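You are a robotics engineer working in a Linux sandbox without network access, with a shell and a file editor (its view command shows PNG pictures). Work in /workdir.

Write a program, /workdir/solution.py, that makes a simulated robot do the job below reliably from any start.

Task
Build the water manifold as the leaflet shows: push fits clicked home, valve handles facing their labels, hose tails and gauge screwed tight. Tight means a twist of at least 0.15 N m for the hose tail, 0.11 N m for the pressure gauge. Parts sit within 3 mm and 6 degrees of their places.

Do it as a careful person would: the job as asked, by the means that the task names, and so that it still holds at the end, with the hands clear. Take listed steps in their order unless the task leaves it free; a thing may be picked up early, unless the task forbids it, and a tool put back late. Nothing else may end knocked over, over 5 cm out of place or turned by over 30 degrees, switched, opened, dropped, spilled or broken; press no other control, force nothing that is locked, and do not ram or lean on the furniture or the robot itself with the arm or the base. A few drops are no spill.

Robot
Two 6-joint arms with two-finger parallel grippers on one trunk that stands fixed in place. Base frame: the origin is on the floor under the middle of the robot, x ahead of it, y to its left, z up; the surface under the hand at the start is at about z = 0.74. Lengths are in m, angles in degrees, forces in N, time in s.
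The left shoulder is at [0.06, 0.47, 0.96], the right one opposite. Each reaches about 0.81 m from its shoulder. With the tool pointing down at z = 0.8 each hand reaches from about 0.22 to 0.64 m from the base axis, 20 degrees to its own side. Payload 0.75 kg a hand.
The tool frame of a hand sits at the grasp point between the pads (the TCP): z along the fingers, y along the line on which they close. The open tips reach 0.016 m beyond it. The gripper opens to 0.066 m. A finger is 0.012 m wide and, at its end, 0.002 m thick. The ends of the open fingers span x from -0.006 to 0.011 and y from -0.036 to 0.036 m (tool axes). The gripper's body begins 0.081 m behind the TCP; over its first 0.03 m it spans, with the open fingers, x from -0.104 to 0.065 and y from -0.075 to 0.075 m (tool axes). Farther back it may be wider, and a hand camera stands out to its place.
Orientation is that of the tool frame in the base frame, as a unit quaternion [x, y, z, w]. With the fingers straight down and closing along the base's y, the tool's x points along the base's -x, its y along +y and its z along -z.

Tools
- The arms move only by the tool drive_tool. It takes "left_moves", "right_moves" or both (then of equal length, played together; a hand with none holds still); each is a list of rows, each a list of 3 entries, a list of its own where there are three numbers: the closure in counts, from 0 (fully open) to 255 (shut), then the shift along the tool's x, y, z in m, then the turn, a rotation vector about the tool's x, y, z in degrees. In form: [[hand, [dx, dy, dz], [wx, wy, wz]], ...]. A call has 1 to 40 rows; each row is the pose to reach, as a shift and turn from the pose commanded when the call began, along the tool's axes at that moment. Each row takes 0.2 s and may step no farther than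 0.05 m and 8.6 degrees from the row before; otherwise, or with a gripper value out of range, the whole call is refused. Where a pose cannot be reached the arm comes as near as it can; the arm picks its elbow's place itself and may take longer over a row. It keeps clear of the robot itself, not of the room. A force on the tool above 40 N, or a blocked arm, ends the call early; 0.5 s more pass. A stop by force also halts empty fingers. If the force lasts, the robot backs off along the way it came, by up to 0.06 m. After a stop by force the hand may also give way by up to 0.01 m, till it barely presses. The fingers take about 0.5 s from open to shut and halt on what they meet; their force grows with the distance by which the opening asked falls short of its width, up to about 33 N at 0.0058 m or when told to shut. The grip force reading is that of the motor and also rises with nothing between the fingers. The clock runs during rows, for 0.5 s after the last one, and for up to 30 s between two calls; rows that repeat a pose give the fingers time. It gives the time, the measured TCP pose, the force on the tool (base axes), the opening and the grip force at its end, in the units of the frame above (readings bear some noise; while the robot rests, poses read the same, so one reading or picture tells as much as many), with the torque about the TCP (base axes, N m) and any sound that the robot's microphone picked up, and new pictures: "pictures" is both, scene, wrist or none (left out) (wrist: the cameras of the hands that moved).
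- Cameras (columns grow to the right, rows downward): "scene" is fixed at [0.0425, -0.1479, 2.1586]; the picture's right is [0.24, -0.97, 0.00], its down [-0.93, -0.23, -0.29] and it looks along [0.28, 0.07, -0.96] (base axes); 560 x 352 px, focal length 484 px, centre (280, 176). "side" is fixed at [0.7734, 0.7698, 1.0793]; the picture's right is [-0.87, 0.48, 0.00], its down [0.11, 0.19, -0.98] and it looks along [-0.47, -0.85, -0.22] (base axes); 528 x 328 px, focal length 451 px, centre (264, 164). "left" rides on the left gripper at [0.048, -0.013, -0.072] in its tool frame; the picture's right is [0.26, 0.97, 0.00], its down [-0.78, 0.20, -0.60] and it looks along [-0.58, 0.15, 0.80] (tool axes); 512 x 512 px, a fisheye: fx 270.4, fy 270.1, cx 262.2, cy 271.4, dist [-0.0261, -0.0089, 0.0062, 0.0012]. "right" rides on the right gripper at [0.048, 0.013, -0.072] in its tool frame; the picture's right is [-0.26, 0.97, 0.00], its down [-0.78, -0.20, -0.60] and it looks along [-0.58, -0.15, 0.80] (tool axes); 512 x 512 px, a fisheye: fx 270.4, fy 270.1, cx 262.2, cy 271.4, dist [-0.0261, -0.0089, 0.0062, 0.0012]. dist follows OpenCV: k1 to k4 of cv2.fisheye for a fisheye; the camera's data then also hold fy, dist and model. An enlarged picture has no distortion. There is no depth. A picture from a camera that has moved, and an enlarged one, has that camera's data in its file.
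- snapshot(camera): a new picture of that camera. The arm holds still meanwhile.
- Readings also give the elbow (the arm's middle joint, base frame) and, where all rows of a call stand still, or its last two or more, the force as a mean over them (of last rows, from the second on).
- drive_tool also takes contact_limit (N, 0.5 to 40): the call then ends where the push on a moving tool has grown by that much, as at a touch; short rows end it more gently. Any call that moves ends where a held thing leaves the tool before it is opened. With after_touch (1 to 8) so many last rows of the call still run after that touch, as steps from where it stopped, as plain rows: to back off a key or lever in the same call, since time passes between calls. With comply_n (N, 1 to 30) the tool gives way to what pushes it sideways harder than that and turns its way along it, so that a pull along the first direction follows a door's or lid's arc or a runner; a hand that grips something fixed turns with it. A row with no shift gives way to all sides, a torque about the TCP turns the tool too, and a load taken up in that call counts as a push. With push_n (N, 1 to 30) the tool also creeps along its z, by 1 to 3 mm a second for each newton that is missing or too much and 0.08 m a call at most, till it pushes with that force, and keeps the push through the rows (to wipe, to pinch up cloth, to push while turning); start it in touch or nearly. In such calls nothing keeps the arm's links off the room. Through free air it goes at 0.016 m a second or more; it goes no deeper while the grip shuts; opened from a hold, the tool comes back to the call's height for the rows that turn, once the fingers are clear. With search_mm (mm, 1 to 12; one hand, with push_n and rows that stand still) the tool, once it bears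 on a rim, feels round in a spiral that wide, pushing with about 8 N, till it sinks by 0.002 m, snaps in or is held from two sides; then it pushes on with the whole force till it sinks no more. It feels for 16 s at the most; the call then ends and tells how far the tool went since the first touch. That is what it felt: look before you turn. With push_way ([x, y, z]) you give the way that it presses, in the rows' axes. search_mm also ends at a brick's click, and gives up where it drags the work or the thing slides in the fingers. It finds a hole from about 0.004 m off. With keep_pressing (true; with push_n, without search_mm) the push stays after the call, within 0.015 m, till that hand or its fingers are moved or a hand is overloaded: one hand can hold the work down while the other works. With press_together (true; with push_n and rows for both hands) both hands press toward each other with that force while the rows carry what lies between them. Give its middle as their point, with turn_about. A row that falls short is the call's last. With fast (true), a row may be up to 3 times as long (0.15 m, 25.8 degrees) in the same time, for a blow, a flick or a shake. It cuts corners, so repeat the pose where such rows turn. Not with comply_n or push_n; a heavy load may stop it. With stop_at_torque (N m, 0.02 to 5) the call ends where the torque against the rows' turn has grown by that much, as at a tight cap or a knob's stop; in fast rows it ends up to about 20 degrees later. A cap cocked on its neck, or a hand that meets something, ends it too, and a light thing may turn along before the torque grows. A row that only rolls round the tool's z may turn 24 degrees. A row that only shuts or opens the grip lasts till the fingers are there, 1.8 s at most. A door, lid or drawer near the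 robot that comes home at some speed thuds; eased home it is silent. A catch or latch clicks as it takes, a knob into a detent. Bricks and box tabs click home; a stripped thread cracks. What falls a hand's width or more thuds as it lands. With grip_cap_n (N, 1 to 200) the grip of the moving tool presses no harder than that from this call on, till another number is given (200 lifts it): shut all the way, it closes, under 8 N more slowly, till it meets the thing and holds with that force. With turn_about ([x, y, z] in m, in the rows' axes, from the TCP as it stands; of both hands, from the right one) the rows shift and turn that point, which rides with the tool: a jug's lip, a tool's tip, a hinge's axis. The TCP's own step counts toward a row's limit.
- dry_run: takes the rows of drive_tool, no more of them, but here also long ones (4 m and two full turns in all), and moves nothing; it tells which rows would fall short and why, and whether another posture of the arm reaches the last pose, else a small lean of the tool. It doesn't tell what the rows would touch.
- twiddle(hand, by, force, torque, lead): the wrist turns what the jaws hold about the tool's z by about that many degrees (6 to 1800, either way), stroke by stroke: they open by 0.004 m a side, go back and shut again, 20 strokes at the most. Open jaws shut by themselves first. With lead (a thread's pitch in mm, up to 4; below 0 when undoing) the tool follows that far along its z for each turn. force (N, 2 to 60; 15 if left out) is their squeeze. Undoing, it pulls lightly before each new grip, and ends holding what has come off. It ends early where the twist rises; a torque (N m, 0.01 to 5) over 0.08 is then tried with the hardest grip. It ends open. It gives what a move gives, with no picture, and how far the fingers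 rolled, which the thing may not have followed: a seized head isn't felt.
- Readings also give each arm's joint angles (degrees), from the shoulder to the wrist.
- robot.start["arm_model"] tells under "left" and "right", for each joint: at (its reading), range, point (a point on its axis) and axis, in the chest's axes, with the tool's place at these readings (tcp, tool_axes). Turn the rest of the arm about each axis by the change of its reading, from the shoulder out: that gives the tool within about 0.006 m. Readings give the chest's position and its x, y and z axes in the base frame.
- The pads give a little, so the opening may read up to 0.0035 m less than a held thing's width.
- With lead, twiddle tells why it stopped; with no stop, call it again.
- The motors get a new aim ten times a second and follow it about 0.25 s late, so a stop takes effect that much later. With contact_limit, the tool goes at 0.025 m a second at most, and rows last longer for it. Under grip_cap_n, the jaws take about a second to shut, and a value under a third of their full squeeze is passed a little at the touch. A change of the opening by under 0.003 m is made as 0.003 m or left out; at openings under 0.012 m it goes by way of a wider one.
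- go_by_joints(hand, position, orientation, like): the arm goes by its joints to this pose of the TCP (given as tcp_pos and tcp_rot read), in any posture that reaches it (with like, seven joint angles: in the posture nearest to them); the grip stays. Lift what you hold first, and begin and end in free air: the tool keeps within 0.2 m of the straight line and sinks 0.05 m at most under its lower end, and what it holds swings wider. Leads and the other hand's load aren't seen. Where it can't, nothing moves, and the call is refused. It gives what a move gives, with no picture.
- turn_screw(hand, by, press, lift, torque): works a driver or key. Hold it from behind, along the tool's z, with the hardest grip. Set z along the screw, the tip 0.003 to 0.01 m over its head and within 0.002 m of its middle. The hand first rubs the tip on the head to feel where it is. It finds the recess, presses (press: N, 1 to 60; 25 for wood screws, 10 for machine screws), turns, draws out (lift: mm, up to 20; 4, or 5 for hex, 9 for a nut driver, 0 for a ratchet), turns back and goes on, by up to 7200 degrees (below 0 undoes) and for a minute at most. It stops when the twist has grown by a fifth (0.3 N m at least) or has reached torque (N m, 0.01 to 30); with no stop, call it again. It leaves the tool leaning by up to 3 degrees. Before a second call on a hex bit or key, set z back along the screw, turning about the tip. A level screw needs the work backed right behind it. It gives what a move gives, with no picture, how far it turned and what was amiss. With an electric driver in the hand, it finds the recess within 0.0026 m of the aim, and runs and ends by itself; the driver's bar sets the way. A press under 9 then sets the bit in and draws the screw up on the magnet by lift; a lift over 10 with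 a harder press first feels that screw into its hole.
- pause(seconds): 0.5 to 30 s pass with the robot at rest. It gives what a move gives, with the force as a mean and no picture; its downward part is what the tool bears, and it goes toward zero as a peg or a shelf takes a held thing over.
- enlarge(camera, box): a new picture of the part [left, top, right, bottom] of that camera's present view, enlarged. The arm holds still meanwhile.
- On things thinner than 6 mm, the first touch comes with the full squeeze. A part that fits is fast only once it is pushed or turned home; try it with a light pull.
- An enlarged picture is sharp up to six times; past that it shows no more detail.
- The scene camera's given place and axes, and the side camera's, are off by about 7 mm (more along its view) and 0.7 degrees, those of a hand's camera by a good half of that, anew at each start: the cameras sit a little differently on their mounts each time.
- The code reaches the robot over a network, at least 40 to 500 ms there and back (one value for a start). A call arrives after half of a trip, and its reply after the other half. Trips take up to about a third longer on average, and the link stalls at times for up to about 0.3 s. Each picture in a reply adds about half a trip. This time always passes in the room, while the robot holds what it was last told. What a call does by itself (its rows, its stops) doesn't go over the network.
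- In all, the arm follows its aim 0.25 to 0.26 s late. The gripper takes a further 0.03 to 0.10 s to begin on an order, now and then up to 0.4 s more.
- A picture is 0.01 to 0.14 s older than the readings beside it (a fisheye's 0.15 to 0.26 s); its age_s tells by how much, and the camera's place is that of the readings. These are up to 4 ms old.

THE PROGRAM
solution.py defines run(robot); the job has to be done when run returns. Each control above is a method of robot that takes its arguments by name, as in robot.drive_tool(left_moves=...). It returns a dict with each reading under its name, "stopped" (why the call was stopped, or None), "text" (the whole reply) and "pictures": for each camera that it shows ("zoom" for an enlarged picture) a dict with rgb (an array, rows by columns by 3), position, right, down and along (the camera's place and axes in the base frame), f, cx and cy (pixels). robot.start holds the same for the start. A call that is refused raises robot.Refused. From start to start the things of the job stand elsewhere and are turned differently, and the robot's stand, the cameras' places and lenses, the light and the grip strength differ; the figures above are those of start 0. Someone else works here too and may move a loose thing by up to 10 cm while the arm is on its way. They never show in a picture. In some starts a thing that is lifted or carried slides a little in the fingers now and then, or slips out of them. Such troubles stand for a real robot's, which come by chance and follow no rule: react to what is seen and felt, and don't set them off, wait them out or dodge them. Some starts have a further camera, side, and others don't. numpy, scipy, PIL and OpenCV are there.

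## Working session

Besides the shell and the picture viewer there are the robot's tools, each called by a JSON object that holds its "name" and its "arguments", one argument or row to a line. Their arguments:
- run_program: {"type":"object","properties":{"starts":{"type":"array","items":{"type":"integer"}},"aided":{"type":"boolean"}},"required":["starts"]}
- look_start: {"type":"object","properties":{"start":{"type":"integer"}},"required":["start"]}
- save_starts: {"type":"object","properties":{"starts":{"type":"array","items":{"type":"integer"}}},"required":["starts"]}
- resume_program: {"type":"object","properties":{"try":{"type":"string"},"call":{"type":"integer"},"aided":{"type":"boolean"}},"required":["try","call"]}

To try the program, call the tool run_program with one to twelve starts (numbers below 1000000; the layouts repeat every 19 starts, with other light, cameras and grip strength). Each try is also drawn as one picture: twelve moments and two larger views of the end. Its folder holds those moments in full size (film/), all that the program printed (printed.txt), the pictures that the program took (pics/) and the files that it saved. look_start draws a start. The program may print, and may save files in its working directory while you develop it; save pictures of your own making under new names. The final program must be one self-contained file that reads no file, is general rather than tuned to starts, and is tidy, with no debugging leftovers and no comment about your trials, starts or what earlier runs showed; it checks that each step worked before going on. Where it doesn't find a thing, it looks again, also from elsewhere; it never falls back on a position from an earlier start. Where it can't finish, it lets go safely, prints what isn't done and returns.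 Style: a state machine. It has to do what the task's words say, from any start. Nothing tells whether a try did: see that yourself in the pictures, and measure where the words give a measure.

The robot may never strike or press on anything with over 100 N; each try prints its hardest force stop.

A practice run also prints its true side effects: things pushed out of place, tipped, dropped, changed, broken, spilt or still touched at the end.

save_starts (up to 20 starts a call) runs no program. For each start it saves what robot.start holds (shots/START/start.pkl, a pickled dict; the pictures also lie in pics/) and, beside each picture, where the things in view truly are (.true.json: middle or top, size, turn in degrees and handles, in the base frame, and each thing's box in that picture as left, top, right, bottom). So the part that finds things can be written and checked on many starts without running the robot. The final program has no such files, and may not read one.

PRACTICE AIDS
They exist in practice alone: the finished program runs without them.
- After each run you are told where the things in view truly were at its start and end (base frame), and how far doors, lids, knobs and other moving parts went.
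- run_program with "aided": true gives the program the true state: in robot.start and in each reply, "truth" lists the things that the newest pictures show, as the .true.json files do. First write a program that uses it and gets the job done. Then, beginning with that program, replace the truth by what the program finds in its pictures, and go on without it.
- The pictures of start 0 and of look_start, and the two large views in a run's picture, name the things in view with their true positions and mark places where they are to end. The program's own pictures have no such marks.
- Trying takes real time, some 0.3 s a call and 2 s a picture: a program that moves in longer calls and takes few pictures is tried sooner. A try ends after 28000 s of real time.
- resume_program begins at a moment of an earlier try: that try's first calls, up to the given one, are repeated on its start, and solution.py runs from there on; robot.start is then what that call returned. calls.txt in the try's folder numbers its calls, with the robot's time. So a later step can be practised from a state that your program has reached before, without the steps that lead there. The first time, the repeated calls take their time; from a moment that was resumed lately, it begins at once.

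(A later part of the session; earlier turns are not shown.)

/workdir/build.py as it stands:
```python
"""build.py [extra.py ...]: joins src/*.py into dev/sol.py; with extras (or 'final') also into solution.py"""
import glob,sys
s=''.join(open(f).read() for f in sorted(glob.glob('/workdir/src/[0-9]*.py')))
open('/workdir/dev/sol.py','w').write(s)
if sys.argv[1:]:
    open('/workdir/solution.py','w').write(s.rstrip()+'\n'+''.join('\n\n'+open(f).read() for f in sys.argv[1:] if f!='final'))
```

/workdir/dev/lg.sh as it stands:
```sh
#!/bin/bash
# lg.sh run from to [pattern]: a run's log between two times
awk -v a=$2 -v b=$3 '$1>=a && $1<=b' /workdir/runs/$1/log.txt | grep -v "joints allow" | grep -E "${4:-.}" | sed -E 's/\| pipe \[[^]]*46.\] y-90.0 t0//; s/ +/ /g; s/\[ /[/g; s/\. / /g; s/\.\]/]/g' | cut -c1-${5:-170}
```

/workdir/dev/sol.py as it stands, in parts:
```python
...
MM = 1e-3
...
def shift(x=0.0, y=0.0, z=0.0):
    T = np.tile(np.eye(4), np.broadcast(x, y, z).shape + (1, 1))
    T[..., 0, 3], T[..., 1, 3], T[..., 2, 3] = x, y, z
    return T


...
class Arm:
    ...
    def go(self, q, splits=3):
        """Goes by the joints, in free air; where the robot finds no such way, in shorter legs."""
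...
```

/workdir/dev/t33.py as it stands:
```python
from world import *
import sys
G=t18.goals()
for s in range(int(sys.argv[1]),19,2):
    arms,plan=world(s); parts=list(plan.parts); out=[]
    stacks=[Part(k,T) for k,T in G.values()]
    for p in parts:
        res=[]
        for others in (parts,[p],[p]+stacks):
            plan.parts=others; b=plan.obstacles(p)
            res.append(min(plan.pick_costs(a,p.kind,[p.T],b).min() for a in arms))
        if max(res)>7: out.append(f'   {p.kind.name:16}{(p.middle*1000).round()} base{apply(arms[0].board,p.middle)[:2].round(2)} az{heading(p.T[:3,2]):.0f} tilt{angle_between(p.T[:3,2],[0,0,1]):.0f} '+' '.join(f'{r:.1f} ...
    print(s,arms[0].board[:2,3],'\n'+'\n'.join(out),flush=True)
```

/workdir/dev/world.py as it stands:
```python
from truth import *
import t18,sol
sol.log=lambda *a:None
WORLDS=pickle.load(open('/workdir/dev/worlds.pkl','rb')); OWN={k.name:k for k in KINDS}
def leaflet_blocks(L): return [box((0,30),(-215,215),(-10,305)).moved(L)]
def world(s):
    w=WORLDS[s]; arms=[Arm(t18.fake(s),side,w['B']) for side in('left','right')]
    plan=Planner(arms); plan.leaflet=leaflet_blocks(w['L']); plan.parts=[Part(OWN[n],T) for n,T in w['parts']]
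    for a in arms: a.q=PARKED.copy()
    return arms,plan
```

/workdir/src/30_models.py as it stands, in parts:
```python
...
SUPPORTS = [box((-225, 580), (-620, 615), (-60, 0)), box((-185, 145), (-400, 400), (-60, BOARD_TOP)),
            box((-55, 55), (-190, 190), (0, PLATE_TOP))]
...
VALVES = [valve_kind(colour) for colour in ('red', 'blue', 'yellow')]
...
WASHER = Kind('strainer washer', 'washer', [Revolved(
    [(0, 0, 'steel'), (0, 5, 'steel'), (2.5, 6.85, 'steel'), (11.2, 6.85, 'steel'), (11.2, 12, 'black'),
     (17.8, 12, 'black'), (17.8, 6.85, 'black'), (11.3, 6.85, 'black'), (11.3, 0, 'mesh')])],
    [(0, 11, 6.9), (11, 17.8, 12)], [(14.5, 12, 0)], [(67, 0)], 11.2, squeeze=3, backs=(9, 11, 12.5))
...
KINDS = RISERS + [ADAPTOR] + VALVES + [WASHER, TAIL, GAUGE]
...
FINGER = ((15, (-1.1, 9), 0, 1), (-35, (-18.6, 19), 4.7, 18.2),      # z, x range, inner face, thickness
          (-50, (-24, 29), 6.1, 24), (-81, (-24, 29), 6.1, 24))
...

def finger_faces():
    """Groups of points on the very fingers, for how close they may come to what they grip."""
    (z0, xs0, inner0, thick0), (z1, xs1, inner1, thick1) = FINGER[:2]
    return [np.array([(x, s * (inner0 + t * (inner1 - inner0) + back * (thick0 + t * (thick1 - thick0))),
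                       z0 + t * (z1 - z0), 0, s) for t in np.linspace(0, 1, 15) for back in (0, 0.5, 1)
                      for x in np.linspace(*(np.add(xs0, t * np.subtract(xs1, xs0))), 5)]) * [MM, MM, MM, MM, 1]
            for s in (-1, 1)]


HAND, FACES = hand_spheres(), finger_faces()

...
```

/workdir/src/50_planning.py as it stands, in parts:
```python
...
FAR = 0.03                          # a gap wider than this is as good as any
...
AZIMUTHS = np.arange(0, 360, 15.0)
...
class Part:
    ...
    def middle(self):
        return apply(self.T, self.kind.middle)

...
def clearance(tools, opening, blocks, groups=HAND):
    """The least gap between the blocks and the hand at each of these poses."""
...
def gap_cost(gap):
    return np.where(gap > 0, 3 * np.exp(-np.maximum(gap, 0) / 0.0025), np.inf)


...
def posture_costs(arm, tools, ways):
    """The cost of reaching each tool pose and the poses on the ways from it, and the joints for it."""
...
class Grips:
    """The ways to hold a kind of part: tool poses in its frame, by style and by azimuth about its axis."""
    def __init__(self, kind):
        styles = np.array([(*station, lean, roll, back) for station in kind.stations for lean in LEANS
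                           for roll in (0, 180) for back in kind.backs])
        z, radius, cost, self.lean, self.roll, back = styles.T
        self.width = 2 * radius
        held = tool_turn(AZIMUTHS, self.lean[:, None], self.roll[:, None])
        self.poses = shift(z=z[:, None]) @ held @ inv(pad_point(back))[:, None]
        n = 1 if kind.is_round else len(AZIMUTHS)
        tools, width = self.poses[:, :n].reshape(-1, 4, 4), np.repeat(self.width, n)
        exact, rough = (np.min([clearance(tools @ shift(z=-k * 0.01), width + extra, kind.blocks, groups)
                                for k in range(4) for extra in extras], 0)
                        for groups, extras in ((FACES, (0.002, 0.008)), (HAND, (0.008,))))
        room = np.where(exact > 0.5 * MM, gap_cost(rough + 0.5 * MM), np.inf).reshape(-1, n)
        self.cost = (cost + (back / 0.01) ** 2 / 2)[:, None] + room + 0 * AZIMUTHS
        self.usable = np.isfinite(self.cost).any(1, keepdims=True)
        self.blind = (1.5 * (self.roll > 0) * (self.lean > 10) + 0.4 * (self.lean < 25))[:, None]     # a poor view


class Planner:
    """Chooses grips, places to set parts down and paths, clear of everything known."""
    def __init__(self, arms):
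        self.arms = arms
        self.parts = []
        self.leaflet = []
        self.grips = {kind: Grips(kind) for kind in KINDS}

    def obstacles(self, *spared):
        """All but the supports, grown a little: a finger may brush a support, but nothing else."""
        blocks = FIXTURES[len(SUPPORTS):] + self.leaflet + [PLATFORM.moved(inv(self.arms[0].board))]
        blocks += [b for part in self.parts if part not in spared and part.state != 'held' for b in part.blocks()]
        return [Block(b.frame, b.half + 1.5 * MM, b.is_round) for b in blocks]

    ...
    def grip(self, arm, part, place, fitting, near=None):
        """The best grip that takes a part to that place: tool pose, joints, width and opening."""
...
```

```bash
kill -- -$(cat /tmp/bash_jobs.1000/304c79675484/pid); cd /workdir; python - <<'E'
p='src/30_models.py'; s=open(p).read()
i=s.index("def finger_faces"); j=s.index("HAND, FACES")
s=s[:i]+'''def finger_faces():
    """Groups of points on the inner faces of the fingers, which come nearest to what they grip."""
    (z0, xs0, inner0, _), (z1, xs1, inner1, _) = FINGER[:2]
    rows = np.linspace((z0, inner0, *xs0), (z1, inner1, *xs1), 12)
    return [np.array([(x * MM, s * inner * MM, z * MM, 0, s) for z, inner, *xs in rows for x in np.linspace(*xs, 4)])
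            for s in (-1, 1)]


'''+s[j:]
open(p,'w').write(s)
p='src/50_planning.py'; s=open(p).read()
s=s.replace("""        exact, rough = (np.min([clearance(tools @ shift(z=-k * 0.01), width + extra, kind.blocks, groups)
                                for k in range(4) for extra in extras], 0)
                        for groups, extras in ((FACES, (0.002, 0.008)), (HAND, (0.008,))))
        room = np.where(exact > 0.5 * MM, gap_cost(rough + 0.5 * MM), np.inf).reshape(-1, n)
        self.cost = (cost + (back / 0.01) ** 2 / 2)[:, None] + room + 0 * AZIMUTHS
""","""        gap = np.full(len(tools), -FAR)
        i = np.flatnonzero(clearance(tools, width + 0.002, kind.blocks, FACES) > 0.5 * MM)
        gap[i] = np.min([clearance(tools[i] @ shift(z=-k * 0.012), width[i] + 0.008, kind.blocks) for k in range(3)], 0)
        self.cost = (cost + (back / 0.01) ** 2 / 2)[:, None] + gap_cost(gap + 0.5 * MM).reshape(-1, n) + 0 * AZIMUTHS
""")
s=s.replace("""        self.grips = {kind: Grips(kind) for kind in KINDS}
""","""        self.grips = {kind: Grips(kind) for kind in KINDS if kind not in VALVES}
        self.grips.update(dict.fromkeys(VALVES, Grips(VALVES[0])))
""")
open(p,'w').write(s)
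p='dev/world.py'; s=open(p).read()
s=s.replace("plan=Planner(arms);","plan=PL.setdefault(0,None) or Planner(arms); PL[0]=plan; plan.arms=arms;").replace("def world(s):","PL={}\ndef world(s):")
open(p,'w').write(s)
E
python build.py; cd dev; export OMP_NUM_THREADS=1 OPENBLAS_NUM_THREADS=1; python - <<'E'
from world import *
import time; t=time.time()
g=Grips(VALVES[0]); print(time.time()-t)
E
time (timeout 400 python t33.py 0 >/tmp/a.txt & timeout 400 python t33.py 1 > /tmp/b.txt; wait); cat /tmp/a.txt /tmp/b.txt | grep -B1 '^  ' | grep -v '^--'
```

```text
0.48584794998168945
14 [0.52 0.01] 
   hose tail       [147.  79.  22.] base[0.66 0.09] az-17 tilt135 4.9 4.9 inf
1 [0.52 0.01] 
   hose tail       [106.  92.  27.] base[0.62 0.1 ] az-151 tilt112 3.0 3.0 inf
13 [0.52 0.01] 
   strainer washer [ 154. -166.   11.] base[ 0.67 -0.16] az-0 tilt77 inf inf inf
real	0m41.962s
user	1m20.093s
sys	0m0.324s
```

```bash
cd /workdir/dev; export OMP_NUM_THREADS=1; python - <<'E'
from world import *
arms,plan=world(13); p=max((p for p in plan.parts if p.kind is WASHER),key=lambda p:p.middle[0]); print(p.T)
g=plan.grips[WASHER]; b=plan.obstacles(p); print(np.unique(g.lean[np.isfinite(g.cost).any(1)]))
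tools=(p.T@g.poses).reshape(-1,4,4); own=g.cost.ravel(); lean=np.repeat(g.lean,24)
for a in arms:
    c,q=posture_costs(a,tools,(backed_off,lifted)); i=np.flatnonzero(np.isfinite(c+own)&(np.abs(tools[:,2,1])<0.75))
    if not len(i): continue
    gs=clearance(tools[i],0.032,SUPPORTS); go=clearance(tools[i],0.032,b)
    for k in np.argsort(-np.minimum(gs,go))[:8]: print(a.side,lean[i[k]],tools[i[k]][2,:3],round(c[i[k]],1),round(gs[k]*1000,1),round(go[k]*1000,1),[round(clearance(tools[i[k]][None],0.032,SUPPORTS,[h])[0]*1000) for h in HAND])
E
```

```text
[[ 0.22  0.    0.98  0.15]
 [-0.    1.   -0.   -0.17]
 [-0.98  0.    0.22  0.01]
 [ 0.    0.    0.    1.  ]]
[  0.  15.  30.  40.  50.  58.  66.  75.  85.  95. 110. 125. 140. 160. 180.]
right 140.0 [ 0.86 -0.25 -0.44] 0.0 -2.1 -3.2 [-1, 1, -2, -2, -13, -6, 30, -47, 5]
right 140.0 [ 0.86 -0.25 -0.44] 0.0 -2.8 -3.8 [-1, 0, -2, -3, -2, -7, 30, -48, 4]
right 125.0 [-0.58  0.69 -0.44] 0.1 -5.0 -2.4 [-5, -8, -9, 10, 16, 20, -14, 30, 20]
right 110.0 [ 0.44 -0.69 -0.57] 0.0 -5.6 6.2 [8, 19, 29, -6, -13, -11, 30, -3, 30]
right 125.0 [-0.58  0.69 -0.44] 0.1 -5.8 -3.4 [-6, -9, -10, 9, 15, 20, -2, 30, 20]
right 110.0 [ 0.44 -0.69 -0.57] 0.0 -6.4 5.3 [8, 18, 28, -6, -2, -11, 30, -4, 29]
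right 125.0 [ 0.58 -0.69 -0.44] 0.0 -6.5 -3.0 [8, 14, 16, -6, -9, -15, 30, -22, 10]
right 125.0 [-0.58  0.69 -0.44] 0.1 -6.8 -2.3 [-7, -10, -11, 9, 14, 20, -3, 30, 19]
```

```bash
cd /workdir/dev; export OMP_NUM_THREADS=1; python - <<'E'
from world import *
arms,plan=world(13); p=max((p for p in plan.parts if p.kind is WASHER),key=lambda p:p.middle[0])
g=plan.grips[WASHER]; b=plan.obstacles(p)
tools=(p.T@g.poses).reshape(-1,4,4); own=g.cost.ravel(); lean=np.repeat(g.lean,24); a=arms[1]
c,q=posture_costs(a,tools,(backed_off,lifted)); i=np.flatnonzero(np.isfinite(c+own)&(np.abs(tools[:,2,1])<0.5)&(tools[:,2,2]<-0.55))
R=np.array([[clearance(tools[i],0.032,[x],[h]) for h in HAND] for x in SUPPORTS+b]); m=R.min((0,1))
for k in np.argsort(-m)[:8]: print(lean[i[k]],tools[i[k]][:3,2],tools[i[k]][2,:2],round(c[i[k]],1),(R[:,:,k].min(0)*1000).round(),R[:,:,k].argmin(0),len(SUPPORTS))
E
```

```text
125.0 [ 0.74 -0.   -0.67] [-0.74  0.  ] 0.0 [ -0.  -8.   5.  -0.   4.  23. -11.  30.  10.] [ 1 39 39  1  1 39 39  0 15] 10
110.0 [ 0.53  0.24 -0.81] [-0.53  0.25] 0.0 [ -0.   3.  19.   6.  15.  24. -11.  30.  30.] [ 1  1 39  1  1 39 39  0  0] 10
125.0 [ 0.74 -0.   -0.67] [-0.74  0.  ] 0.0 [ -1.  -8.   4.  -1.   3.  22. -12.  30.   9.] [ 1 39 39  1  1 39 39  0 15] 10
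110.0 [ 0.51  0.47 -0.72] [ 0.5  -0.49] 0.5 [  6.  17.  12.  -4.  -6.   4.  30. -12.  28.] [ 1  1 39  1  1  4  0 10 39] 10
110.0 [ 0.53  0.24 -0.81] [-0.53  0.25] 0.0 [ -1.   1.  18.   5.  13.  23. -12.  30.  30.] [ 1  1 39  1  1 39 39  0  0] 10
125.0 [ 0.74 -0.   -0.67] [-0.74  0.  ] 0.0 [ -1.  -8.   3.  -1.   1.  22. -13.  30.   9.] [ 1 39 39  1  1 39 39  0 15] 10
110.0 [ 0.51  0.47 -0.72] [ 0.5  -0.49] 0.5 [  5.  16.  11.  -4.  -7.   3.  30. -13.  27.] [ 1  1 39  0  1  4  0 10 39] 10
125.0 [ 0.73  0.21 -0.65] [-0.72  0.25] 0.8 [ -4.  -8.  -2.   3.   9.   8. -13.  30.  19.] [ 1 39 39  1  1 39 39  0 10] 10
```

```bash
cd /workdir; sed -n '/^def stroke/,$p' dev/x6.py; dev/lg.sh 021_start2 0 9999 "total|STOP|stroke" 150 | tail -32
```

```text
def stroke(H,part,TB,goal,ang,F,lim=None,tag='',steps=None):
    arm,T,tool,width,opening,a=H.take_standing(part,ang); T0=part.T; part.T=T
    H.clasp(arm,part,tool,width); part.T=T0
    if F>5:
        for f in (F/2,F): arm.follow([arm.joints(shift(z=-0.001)@tool)],hold=1,wrench=H.bearing_down(arm,T,f))
        tool=shift(z=-0.001)@tool
    t0=arm.torque[2]; f0=arm.force[2]; got=0
    if steps:
        for g in np.arange(steps,abs(a)+1,steps)*np.sign(a):
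            got=H.swing(arm,T,tool,g-steps*np.sign(a),g,wrench=H.bearing_down(arm,T,F),hold=2,pictures='wrist')
            tell(arm.reply,TB,part,f'step {g:.0f} got {got:.1f} tz {arm.torque[2]:.2f} Fz {arm.force[2]:.0f} q6 {(arm.command-arm.q)[5]:.2f}')
    else: got=H.swing(arm,T,tool,0,a,wrench=H.bearing_down(arm,T,F),**({'stop_at_torque':lim} if lim else {}))
    stopped=bool(arm.reply['stopped']); msg=f'{tag} F{F} lim {lim} stop {stopped} got {got:.0f}/{a:.0f} tz {t0:.2f} {arm.torque[2]:.2f} Fz {f0:.0f} {arm.force[2]:.0f} q6 {(arm.command-arm.q)[5]:.2f}'
    if not stopped: H.ease(arm)
    H.held=None; arm.grip(opening,200,hold=1); arm.line(backed_off(arm.tool()),pace=0.014,hold=2,pictures='wrist'); tell(arm.reply,TB,part,msg)
    return stopped,got
def run(robot):
    import traceback,truth
    arms,plan,H,G,TB=setup(robot); done={}
    try:
      for n,key in enumerate([(0,0),(0,1),(0,2),(0,3)]):
        k,goal=G[key]; c=[p for p in plan.parts if p.kind is k and p.state=='loose']
        p=min(c,key=lambda p:plan.route(p,goal)[0])
        for leg in range(5):
            cost,arm,place=plan.route(p,goal); log('==',k.name,round(cost,1),arm and arm.side,place is goal)
            try: H.make_room(arm); H.pick(arm,p,place,place is goal)
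            except Trouble as e: log('TROUBLE',e); continue
            if place is goal: insert(H,arm,goal,TB); break
            H.set_down(arm,place)
        plan.grips[k].blind=0.2*plan.grips[k].lean[:,None]
        if k is WASHER: p.blocks=lambda:[]
        if k.family=='valve':
            def turn(*a,**o):
                r=stroke(H,p,TB,goal,*a,**o); p.T=p.T@rz(r[1]); see_standing(H,H.last,p,goal); p.T=upright_to(p.T,goal); return r[0]
            H.last=arms[0]
            for _ in range(3):
                ang=-wrap(heading(p.T[:3,0]))
                if abs(ang)>15: turn(ang,2)
            for F in (2,22):
                for lim in (0.12,0.15,0.18,0.21,0.25,0.3,0.36):
                    if not turn(-np.sign(heading(p.T[:3,0]))*30,F,lim,'valve'): break
            turn(-np.sign(heading(p.T[:3,0]))*30,2,steps=3)
            turn(-wrap(heading(p.T[:3,0])),2)
        if k is TAIL:
            total=0
            while total<1040:
                s,got=stroke(H,p,TB,goal,-min(1050-total,720),3,tag=f'total {total:.0f}'); total-=got; p.T=shift(z=got/360*0.0019)@p.T
            stroke(H,p,TB,goal,-105,3,steps=5)
            stroke(H,p,TB,goal,-30,22,steps=5)
            stroke(H,p,TB,goal,60,3,steps=5)
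      for a in arms: H.travel(a,PARKED)
    except Exception: log(traceback.format_exc())
    wrap_up()
 143.7 STOP stopped in row 3 (left hand): the torque grew by the amount asked; the commanded pose is now the measured one
 153.2 stroke left lean 0.0 w 0.039 a -30.0 [43 49 48 -0 83 -109]
 168.1 stroke left lean 0.0 w 0.039 a 30.0 [43 49 49 -0 82 -139]
 172.5 STOP stopped in row 2 (left hand): the torque grew by the amount asked; the commanded pose is now the measured one
 183.3 stroke left lean 0.0 w 0.039 a 30.0 [43 49 49 -0 82 -136]
 187.7 STOP stopped in row 3 (left hand): the torque grew by the amount asked; the commanded pose is now the measured one
 199.3 stroke left lean 0.0 w 0.039 a 30.0 [43 49 49 -0 82 -134]
 203.8 STOP stopped in row 3 (left hand): the torque grew by the amount asked; the commanded pose is now the measured one
 213.7 stroke left lean 0.0 w 0.039 a 30.0 [43 49 49 -0 82 -131]
 218.7 STOP stopped in row 3 (left hand): the torque grew by the amount asked; the commanded pose is now the measured one
 230.4 stroke left lean 0.0 w 0.039 a 30.0 [43 49 49 -0 82 -142]
 246.0 stroke left lean 0.0 w 0.039 a -30.0 [43 49 48 -0 82 -113]
 272.4 stroke left lean 0.0 w 0.039 a 16.07305191718848 [43 49 49 -0 82 -142]
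 386.9 stroke left lean 15.0 w 0.036000000000000004 a -120.0 [47 43 53 -15 79 69]
 396.6 truth total 0 F3 lim None stop False got -120/-120 tz 0.02 0.03 Fz -1 -0 q6 -0.28 | washer [13 126 161] y-78.0 t1 | valve [4 127 131] y-93.0 t1
 404.2 stroke left lean 15.0 w 0.036000000000000004 a -120.0 [47 43 53 -15 79 69]
 414.4 truth total 120 F3 lim None stop False got -120/-120 tz -0.06 -0.01 Fz -0 1 q6 -0.36 | washer [11 128 161] y-76.0 t1 | valve [3 128 130] y-93.0
 423.0 stroke left lean 15.0 w 0.036000000000000004 a -150.0 [48 47 46 -15 86 83]
 434.1 truth total 240 F3 lim None stop False got -150/-150 tz 0.06 0.03 Fz -0 -1 q6 -0.01 | washer [13 130 161] y-77.0 t2 | valve [4 129 131] y-94.0 
 442.4 stroke left lean 15.0 w 0.015 a -135.0 [47 42 50 -14 83 68]
 453.1 truth total 390 F3 lim None stop False got -135/-135 tz -0.01 0.09 Fz 0 0 q6 -0.24 | washer [11 127 161] y-78.0 t1 | valve [3 128 131] y-95.0 t
 461.1 stroke left lean 15.0 w 0.015 a -135.0 [47 42 50 -14 83 68]
 471.7 truth total 524 F3 lim None stop False got -135/-135 tz 0.03 0.07 Fz -0 -0 q6 -0.12 | washer [11 129 161] y-78.0 t1 | valve [3 129 130] y-96.0 
 478.5 stroke left lean 15.0 w 0.015 a -135.0 [47 42 50 -14 83 68]
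 489.1 truth total 659 F3 lim None stop False got -135/-135 tz 0.02 0.03 Fz 4 -2 q6 -0.35 | washer [11 128 161] y-79.0 t0 | valve [3 128 130] y-96.0 t
 496.1 stroke left lean 15.0 w 0.015 a -135.0 [47 42 50 -14 83 68]
 506.7 truth total 794 F3 lim None stop False got -135/-135 tz -0.03 0.09 Fz 2 2 q6 -0.34 | washer [11 128 161] y-79.0 t0 | valve [3 128 130] y-96.0 t
 513.7 stroke left lean 15.0 w 0.015 a -121.04305178200491 [47 42 50 -14 83 68]
 523.3 truth total 929 F3 lim None stop False got -121/-121 tz -0.01 0.05 Fz 1 -4 q6 -0.27 | washer [11 128 161] y-79.0 t0 | valve [3 128 130] y-96.0 
 531.7 stroke left lean 15.0 w 0.015 a -105 [47 39 56 -13 76 53]
 572.7 stroke left lean 15.0 w 0.036000000000000004 a -30 [45 36 66 -7 64 21]
 593.4 stroke left lean 15.0 w 0.036000000000000004 a 60 [42 35 67 3 62 -15]
```

```bash
cd /workdir; ls; wc -l src/* dev/*.py | tail -60; cat build.py
```

```text
build.py
dev
pics
runs
shots
solution.py
src
start0
   225 src/40_arm.py
   345 src/50_planning.py
   249 src/60_survey.py
   239 src/70_hands.py
    74 dev/base.py
    74 dev/bundle.py
    35 dev/data.py
    60 dev/dbg.py
   187 dev/fit.py
    38 dev/log.py
    20 dev/mv.py
    10 dev/pick.py
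    53 dev/pm.py
   122 dev/shapes.py
  1769 dev/sol.py
    20 dev/t1.py
    12 dev/t10.py
    16 dev/t11.py
    30 dev/t12.py
     9 dev/t13.py
    17 dev/t14.py
    12 dev/t15.py
    20 dev/t16.py
    15 dev/t17.py
    50 dev/t18.py
    17 dev/t19.py
    15 dev/t2.py
    16 dev/t20.py
    25 dev/t21.py
    11 dev/t22.py
    25 dev/t23.py
    13 dev/t24.py
     6 dev/t25.py
    10 dev/t26.py
    21 dev/t27.py
    14 dev/t28.py
    23 dev/t29.py
    16 dev/t3.py
    16 dev/t30.py
    10 dev/t31.py
    14 dev/t32.py
    13 dev/t33.py
    10 dev/t34.py
    25 dev/t4.py
    28 dev/t5.py
    14 dev/t6.py
    24 dev/t7.py
    10 dev/t8.py
    20 dev/t9.py
    30 dev/truth.py
    32 dev/wm.py
    11 dev/world.py
    40 dev/x1.py
    94 dev/x2.py
    25 dev/x3.py
   143 dev/x4.py
   109 dev/x5.py
   102 dev/x6.py
     6 dev/x7.py
  5400 total
"""build.py [extra.py ...]: joins src/*.py into dev/sol.py; with extras (or 'final') also into solution.py"""
import glob,sys
s=''.join(open(f).read() for f in sorted(glob.glob('/workdir/src/[0-9]*.py')))
open('/workdir/dev/sol.py','w').write(s)
if sys.argv[1:]:
    open('/workdir/solution.py','w').write(s.rstrip()+'\n'+''.join('\n\n'+open(f).read() for f in sys.argv[1:] if f!='final'))
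```

```bash
cd /workdir; cat src/00_geometry.py src/10_shapes.py
```

```text
"""Builds the water manifold of the leaflet.

The steps, in the leaflet's order: three risers and the gauge adaptor are pushed into the
manifold, the valves onto the risers, the strainer washers are laid into the valves, the hose
tails and the gauge are screwed tight.

Everything is placed in the board's frame: its origin lies on the table under the middle of the
manifold, x points away from the labels and z up. Shapes of the board and the parts are fitted
to the pictures; the same fits calibrate each arm as it works. Lengths are in metres and angles
in degrees, unless said otherwise. Poses are 4 x 4 matrices.
"""
import itertools
import re

import cv2
import numpy as np
from scipy.sparse.csgraph import dijkstra
from scipy.spatial import ConvexHull
from scipy.spatial.transform import Rotation

MM = 1e-3
rad, deg, norm = np.radians, np.degrees, np.linalg.norm


# ---------------------------------------------------------------------------------- geometry
def unit(v):
    v = np.asarray(v, float)
    return v / norm(v, axis=-1, keepdims=True)


def shift(x=0.0, y=0.0, z=0.0):
    T = np.tile(np.eye(4), np.broadcast(x, y, z).shape + (1, 1))
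    T[..., 0, 3], T[..., 1, 3], T[..., 2, 3] = x, y, z
    return T


def turn(axis, angle):
    T = np.tile(np.eye(4), np.shape(angle) + (1, 1))
    i, j = (axis + 1) % 3, (axis + 2) % 3
    T[..., i, i] = T[..., j, j] = np.cos(rad(angle))
    T[..., j, i] = np.sin(rad(angle))
    T[..., i, j] = -T[..., j, i]
    return T


def rx(angle):
    return turn(0, angle)


def ry(angle):
    return turn(1, angle)


def rz(angle):
    return turn(2, angle)


def pose(rotation, position):
    T = shift(*position)
    T[:3, :3] = rotation
    return T


def inv(T):
    back = T.copy()
    back[..., :3, :3] = np.swapaxes(T[..., :3, :3], -1, -2)
    back[..., :3, 3] = -np.einsum('...ij,...j->...i', back[..., :3, :3], T[..., :3, 3])
    return back


def apply(T, points):
    return np.asarray(points) @ T[:3, :3].T + T[:3, 3]


def twist(d):
    """The pose of a shift and a rotation vector (in radians)."""
    return pose(Rotation.from_rotvec(d[3:]).as_matrix(), d[:3])


def untwist(T):
    return np.r_[T[:3, 3], Rotation.from_matrix(T[:3, :3]).as_rotvec()]


def adjoint(T):
    """Takes a small motion in the frame T to the same motion in T's parent frame."""
    R = T[:3, :3]
    return np.block([[R, np.cross(T[:3, 3], R.T).T], [np.zeros((3, 3)), R]])


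def spread(mm, degrees, frame=None):
    """A covariance of small motions, given along the axes of a frame and about its origin."""
    A = np.eye(6) if frame is None else adjoint(frame)
    return A @ np.diag(np.r_[np.ones(3) * mm * MM, np.ones(3) * rad(degrees)] ** 2) @ A.T


def angle_between(a, b):
    return deg(np.arccos(np.clip(np.sum(unit(a) * unit(b), axis=-1), -1, 1)))


def wrap(angle):
    return (angle + 180) % 360 - 180


def heading(v):
    return deg(np.arctan2(v[..., 1], v[..., 0]))


def tool_turn(azimuth, lean, roll=0):
    """Fingers that lean from straight down toward the azimuth; at roll 0 the camera is underneath."""
    return rz(azimuth) @ ry(180 - np.asarray(lean)) @ rz(roll)


# ------------------------------------------------------------------------------------ shapes
COLOURS = dict(     # red, green, blue, and how far the hue and the brightness vary
    unknown=(120, 120, 120, 0.01, 0.01), finger=(14, 14, 14, 0.01, 0.01),
    table=(175, 177, 157, 0.022, 0.05), board=(138, 106, 68, 0.04, 0.07), wood=(188, 148, 94, 0.05, 0.08),
    cleat=(140, 88, 52, 0.08, 0.1), hole=(70, 53, 34, 0.07, 0.12), pvc=(90, 46, 26, 0.17, 0.15),
    bore=(26, 16, 12, 0.15, 0.15), red=(165, 35, 32, 0.3, 0.15), blue=(46, 90, 155, 0.22, 0.16),
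    yellow=(209, 175, 50, 0.2, 0.13), white=(230, 229, 224, 0.05, 0.07), grey=(140, 139, 131, 0.03, 0.1),
    shade=(48, 48, 44, 0.06, 0.2), black=(22, 20, 17, 0.11, 0.16), brass=(130, 96, 32, 0.15, 0.15),
    steel=(155, 152, 140, 0.06, 0.14), paper=(186, 178, 160, 0.025, 0.06), mesh=(205, 205, 198, 0.05, 0.16))
MAT = {name: i for i, name in enumerate(COLOURS)}


class Revolved:
    """A solid of revolution about its own z. The profile runs from the bottom over the
    outside to the top: (z, r, material of the stretch that ends here), in mm."""

    def __init__(self, profile, frame=shift()):
        self.profile, self.frame, self.back = profile, frame, np.linalg.inv(frame)
        self.z, self.r = (np.array([p[k] for p in profile], float) * MM for k in (0, 1))
        self.mat = np.array([MAT[p[2]] for p in profile[1:]])
        self.centre = apply(frame, [0, 0, (self.z.min() + self.z.max()) / 2])
        self.size = np.hypot(np.ptp(self.z) / 2, self.r.max())
        dz, dr = np.diff(self.z), np.diff(self.r)
        self.flat = np.abs(dz) < 1e-7
        self.slope = dr / np.where(self.flat, 1, dz)
        self.normal = unit(np.stack([dz, -dr], 1))

    def moved(self, T):
        return Revolved(self.profile, T @ self.frame)

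    def hit(self, eye, rays):
        o, d = apply(self.back, eye), rays @ self.back[:3, :3].T
        k, z0, z1, r0, r1 = self.slope, self.z[:-1], self.z[1:], self.r[:-1], self.r[1:]
        dz = d[:, 2:] + 1e-12
        ro = r0 + k * (o[2] - z0)
        a = (d[:, :1] ** 2 + d[:, 1:2] ** 2) - (k * dz) ** 2 + 1e-14
        b = (d[:, :2] @ o[:2])[:, None] - ro * k * dz
        disc = b * b - a * (o[0] ** 2 + o[1] ** 2 - ro * ro)
        root = np.sqrt(np.maximum(disc, 0))
        best = np.full(a.shape, np.inf)
        for t in ((-b - root) / a, (-b + root) / a):
            z = o[2] + t * dz
            ok = (disc > 0) & (t > 0) & ((z - z0) * (z - z1) <= 0) & ~self.flat
            best = np.where(ok & (t < best), t, best)
        t = (z0 - o[2]) / dz
        r = np.hypot(o[0] + t * d[:, :1], o[1] + t * d[:, 1:2])
        best = np.where(self.flat & (t > 0) & ((r - r0) * (r - r1) <= 0), t, best)
        i = best.argmin(1)
        t = best[np.arange(len(d)), i]
        out = unit(o[:2] + np.where(np.isfinite(t), t, 0)[:, None] * d[:, :2] + 1e-12)
        normal = np.concatenate([out * self.normal[i, :1], self.normal[i, 1:]], 1)
        return t, self.mat[i], normal @ self.back[:3, :3]

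    def outline(self, eye, step):
        o = apply(self.back, eye)
        points, tangents = [], []
        for z, r in zip(self.z, self.r):
            if r > 0:
                n = max(10, int(2 * np.pi * r / step))
                a = np.arange(n) * (2 * np.pi / n)
                points.append(np.stack([r * np.cos(a), r * np.sin(a), 0 * a + z], 1))
                tangents.append(np.stack([-np.sin(a), np.cos(a), 0 * a], 1))
        for i in np.flatnonzero(~self.flat & (self.normal[:, 0] > 0)):
            c = (self.r[i] + self.slope[i] * (o[2] - self.z[i])) / (np.hypot(o[0], o[1]) + 1e-9)
            r, z = self.r[i:i + 2], self.z[i:i + 2]
            for a in np.arctan2(o[1], o[0]) + np.arccos(c) * np.array([1, -1]) if abs(c) < 1 else ():
                add_line(points, tangents, *np.stack([r * np.cos(a), r * np.sin(a), z], 1), step)
        return apply(self.frame, np.vstack(points)), np.vstack(tangents) @ self.frame[:3, :3].T


class Convex:
    """The convex hull of some corners (in mm)."""

    def __init__(self, corners, material):
        self.corners = np.array(corners, float) * MM
        self.mat = MAT[material]
        self.centre = (self.corners.min(0) + self.corners.max(0)) / 2
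        self.size = norm(self.corners - self.centre, axis=1).max()
        hull = ConvexHull(self.corners)
        self.planes = np.unique(hull.equations.round(7), axis=0)
        self.edges = [np.intersect1d(hull.simplices[i], hull.simplices[j])
                      for i, near in enumerate(hull.neighbors) for j in near
                      if i < j and hull.equations[i, :3] @ hull.equations[j, :3] < 0.999]

    def hit(self, eye, rays):
        rate = rays @ self.planes[:, :3].T + 1e-13
        t = -(self.planes[:, :3] @ eye + self.planes[:, 3]) / rate
        entry = np.where(rate < 0, t, -np.inf)
        near, far = entry.max(1), np.where(rate > 0, t, np.inf).min(1)
        return (np.where((near <= far) & (near > 0), near, np.inf), np.full(len(rays), self.mat),
                self.planes[entry.argmax(1), :3])

    def outline(self, eye, step):
        points, tangents = [], []
        for edge in self.edges:
            add_line(points, tangents, *self.corners[edge], step)
        return np.vstack(points), np.vstack(tangents)


def add_line(points, tangents, a, b, step):
    length = np.sqrt((b - a) @ (b - a))
    n = int(length / step + 0.6)
    points.append(a + (b - a) * ((np.arange(n) + 0.5) / max(n, 1))[:, None])
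    tangents.append(np.repeat((b - a)[None] / length, n, 0))


def cuboid(x, y, z, material):
    return Convex(list(itertools.product(x, y, z)), material)


def cast(bodies, rays):
    """The first hit of rays from the origin on bodies [(solids, pose)]: depth, material, normal."""
    depth, mat, normal = np.full(len(rays), np.inf), np.zeros(len(rays), int), np.zeros((len(rays), 3))
    for solids, T in bodies:
        eye, local = -T[:3, 3] @ T[:3, :3], rays @ T[:3, :3]
        for solid in solids:
            to = solid.centre - eye
            along = local @ to
            i = np.flatnonzero((to @ to - along ** 2 < solid.size ** 2) & (along > -solid.size))
            if len(i):
                t, m, n = solid.hit(eye, local[i])
                first = t < depth[i]
                i = i[first]
                depth[i], mat[i], normal[i] = t[first], m[first], n[first] @ T[:3, :3].T
    return depth, mat, normal


class Block:
    """A box, or a cylinder along its z, that the hands keep clear of."""

    def __init__(self, frame, half, is_round=False):
        self.frame, self.back, self.half, self.is_round = frame, inv(frame), np.array(half), is_round

    def moved(self, T):
        return Block(T @ self.frame, self.half, self.is_round)

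    def distance(self, points):
        x, y, z = self.back[:3, :3] @ points.T + self.back[:3, 3:]
        z = np.abs(z) - self.half[2]
        if self.is_round:
            x = np.sqrt(x * x + y * y) - self.half[0]
            y = np.minimum(x, 0)
            inside = np.maximum(x, z)
        else:
            x, y = np.abs(x) - self.half[0], np.abs(y) - self.half[1]
            inside = np.maximum(np.maximum(x, y), z)
        x, y, z = np.maximum(x, 0), np.maximum(y, 0), np.maximum(z, 0)
        return np.sqrt(x * x + y * y + z * z) + np.minimum(inside, 0)


def box(x, y, z):
    ranges = np.array([x, y, z]) * MM
    return Block(shift(*ranges.mean(1)), np.abs(np.diff(ranges)[:, 0]) / 2)


def drum(z0, z1, r):
    return Block(shift(z=(z0 + z1) / 2 * MM), np.array([r, r, (z1 - z0) / 2]) * MM, True)
```

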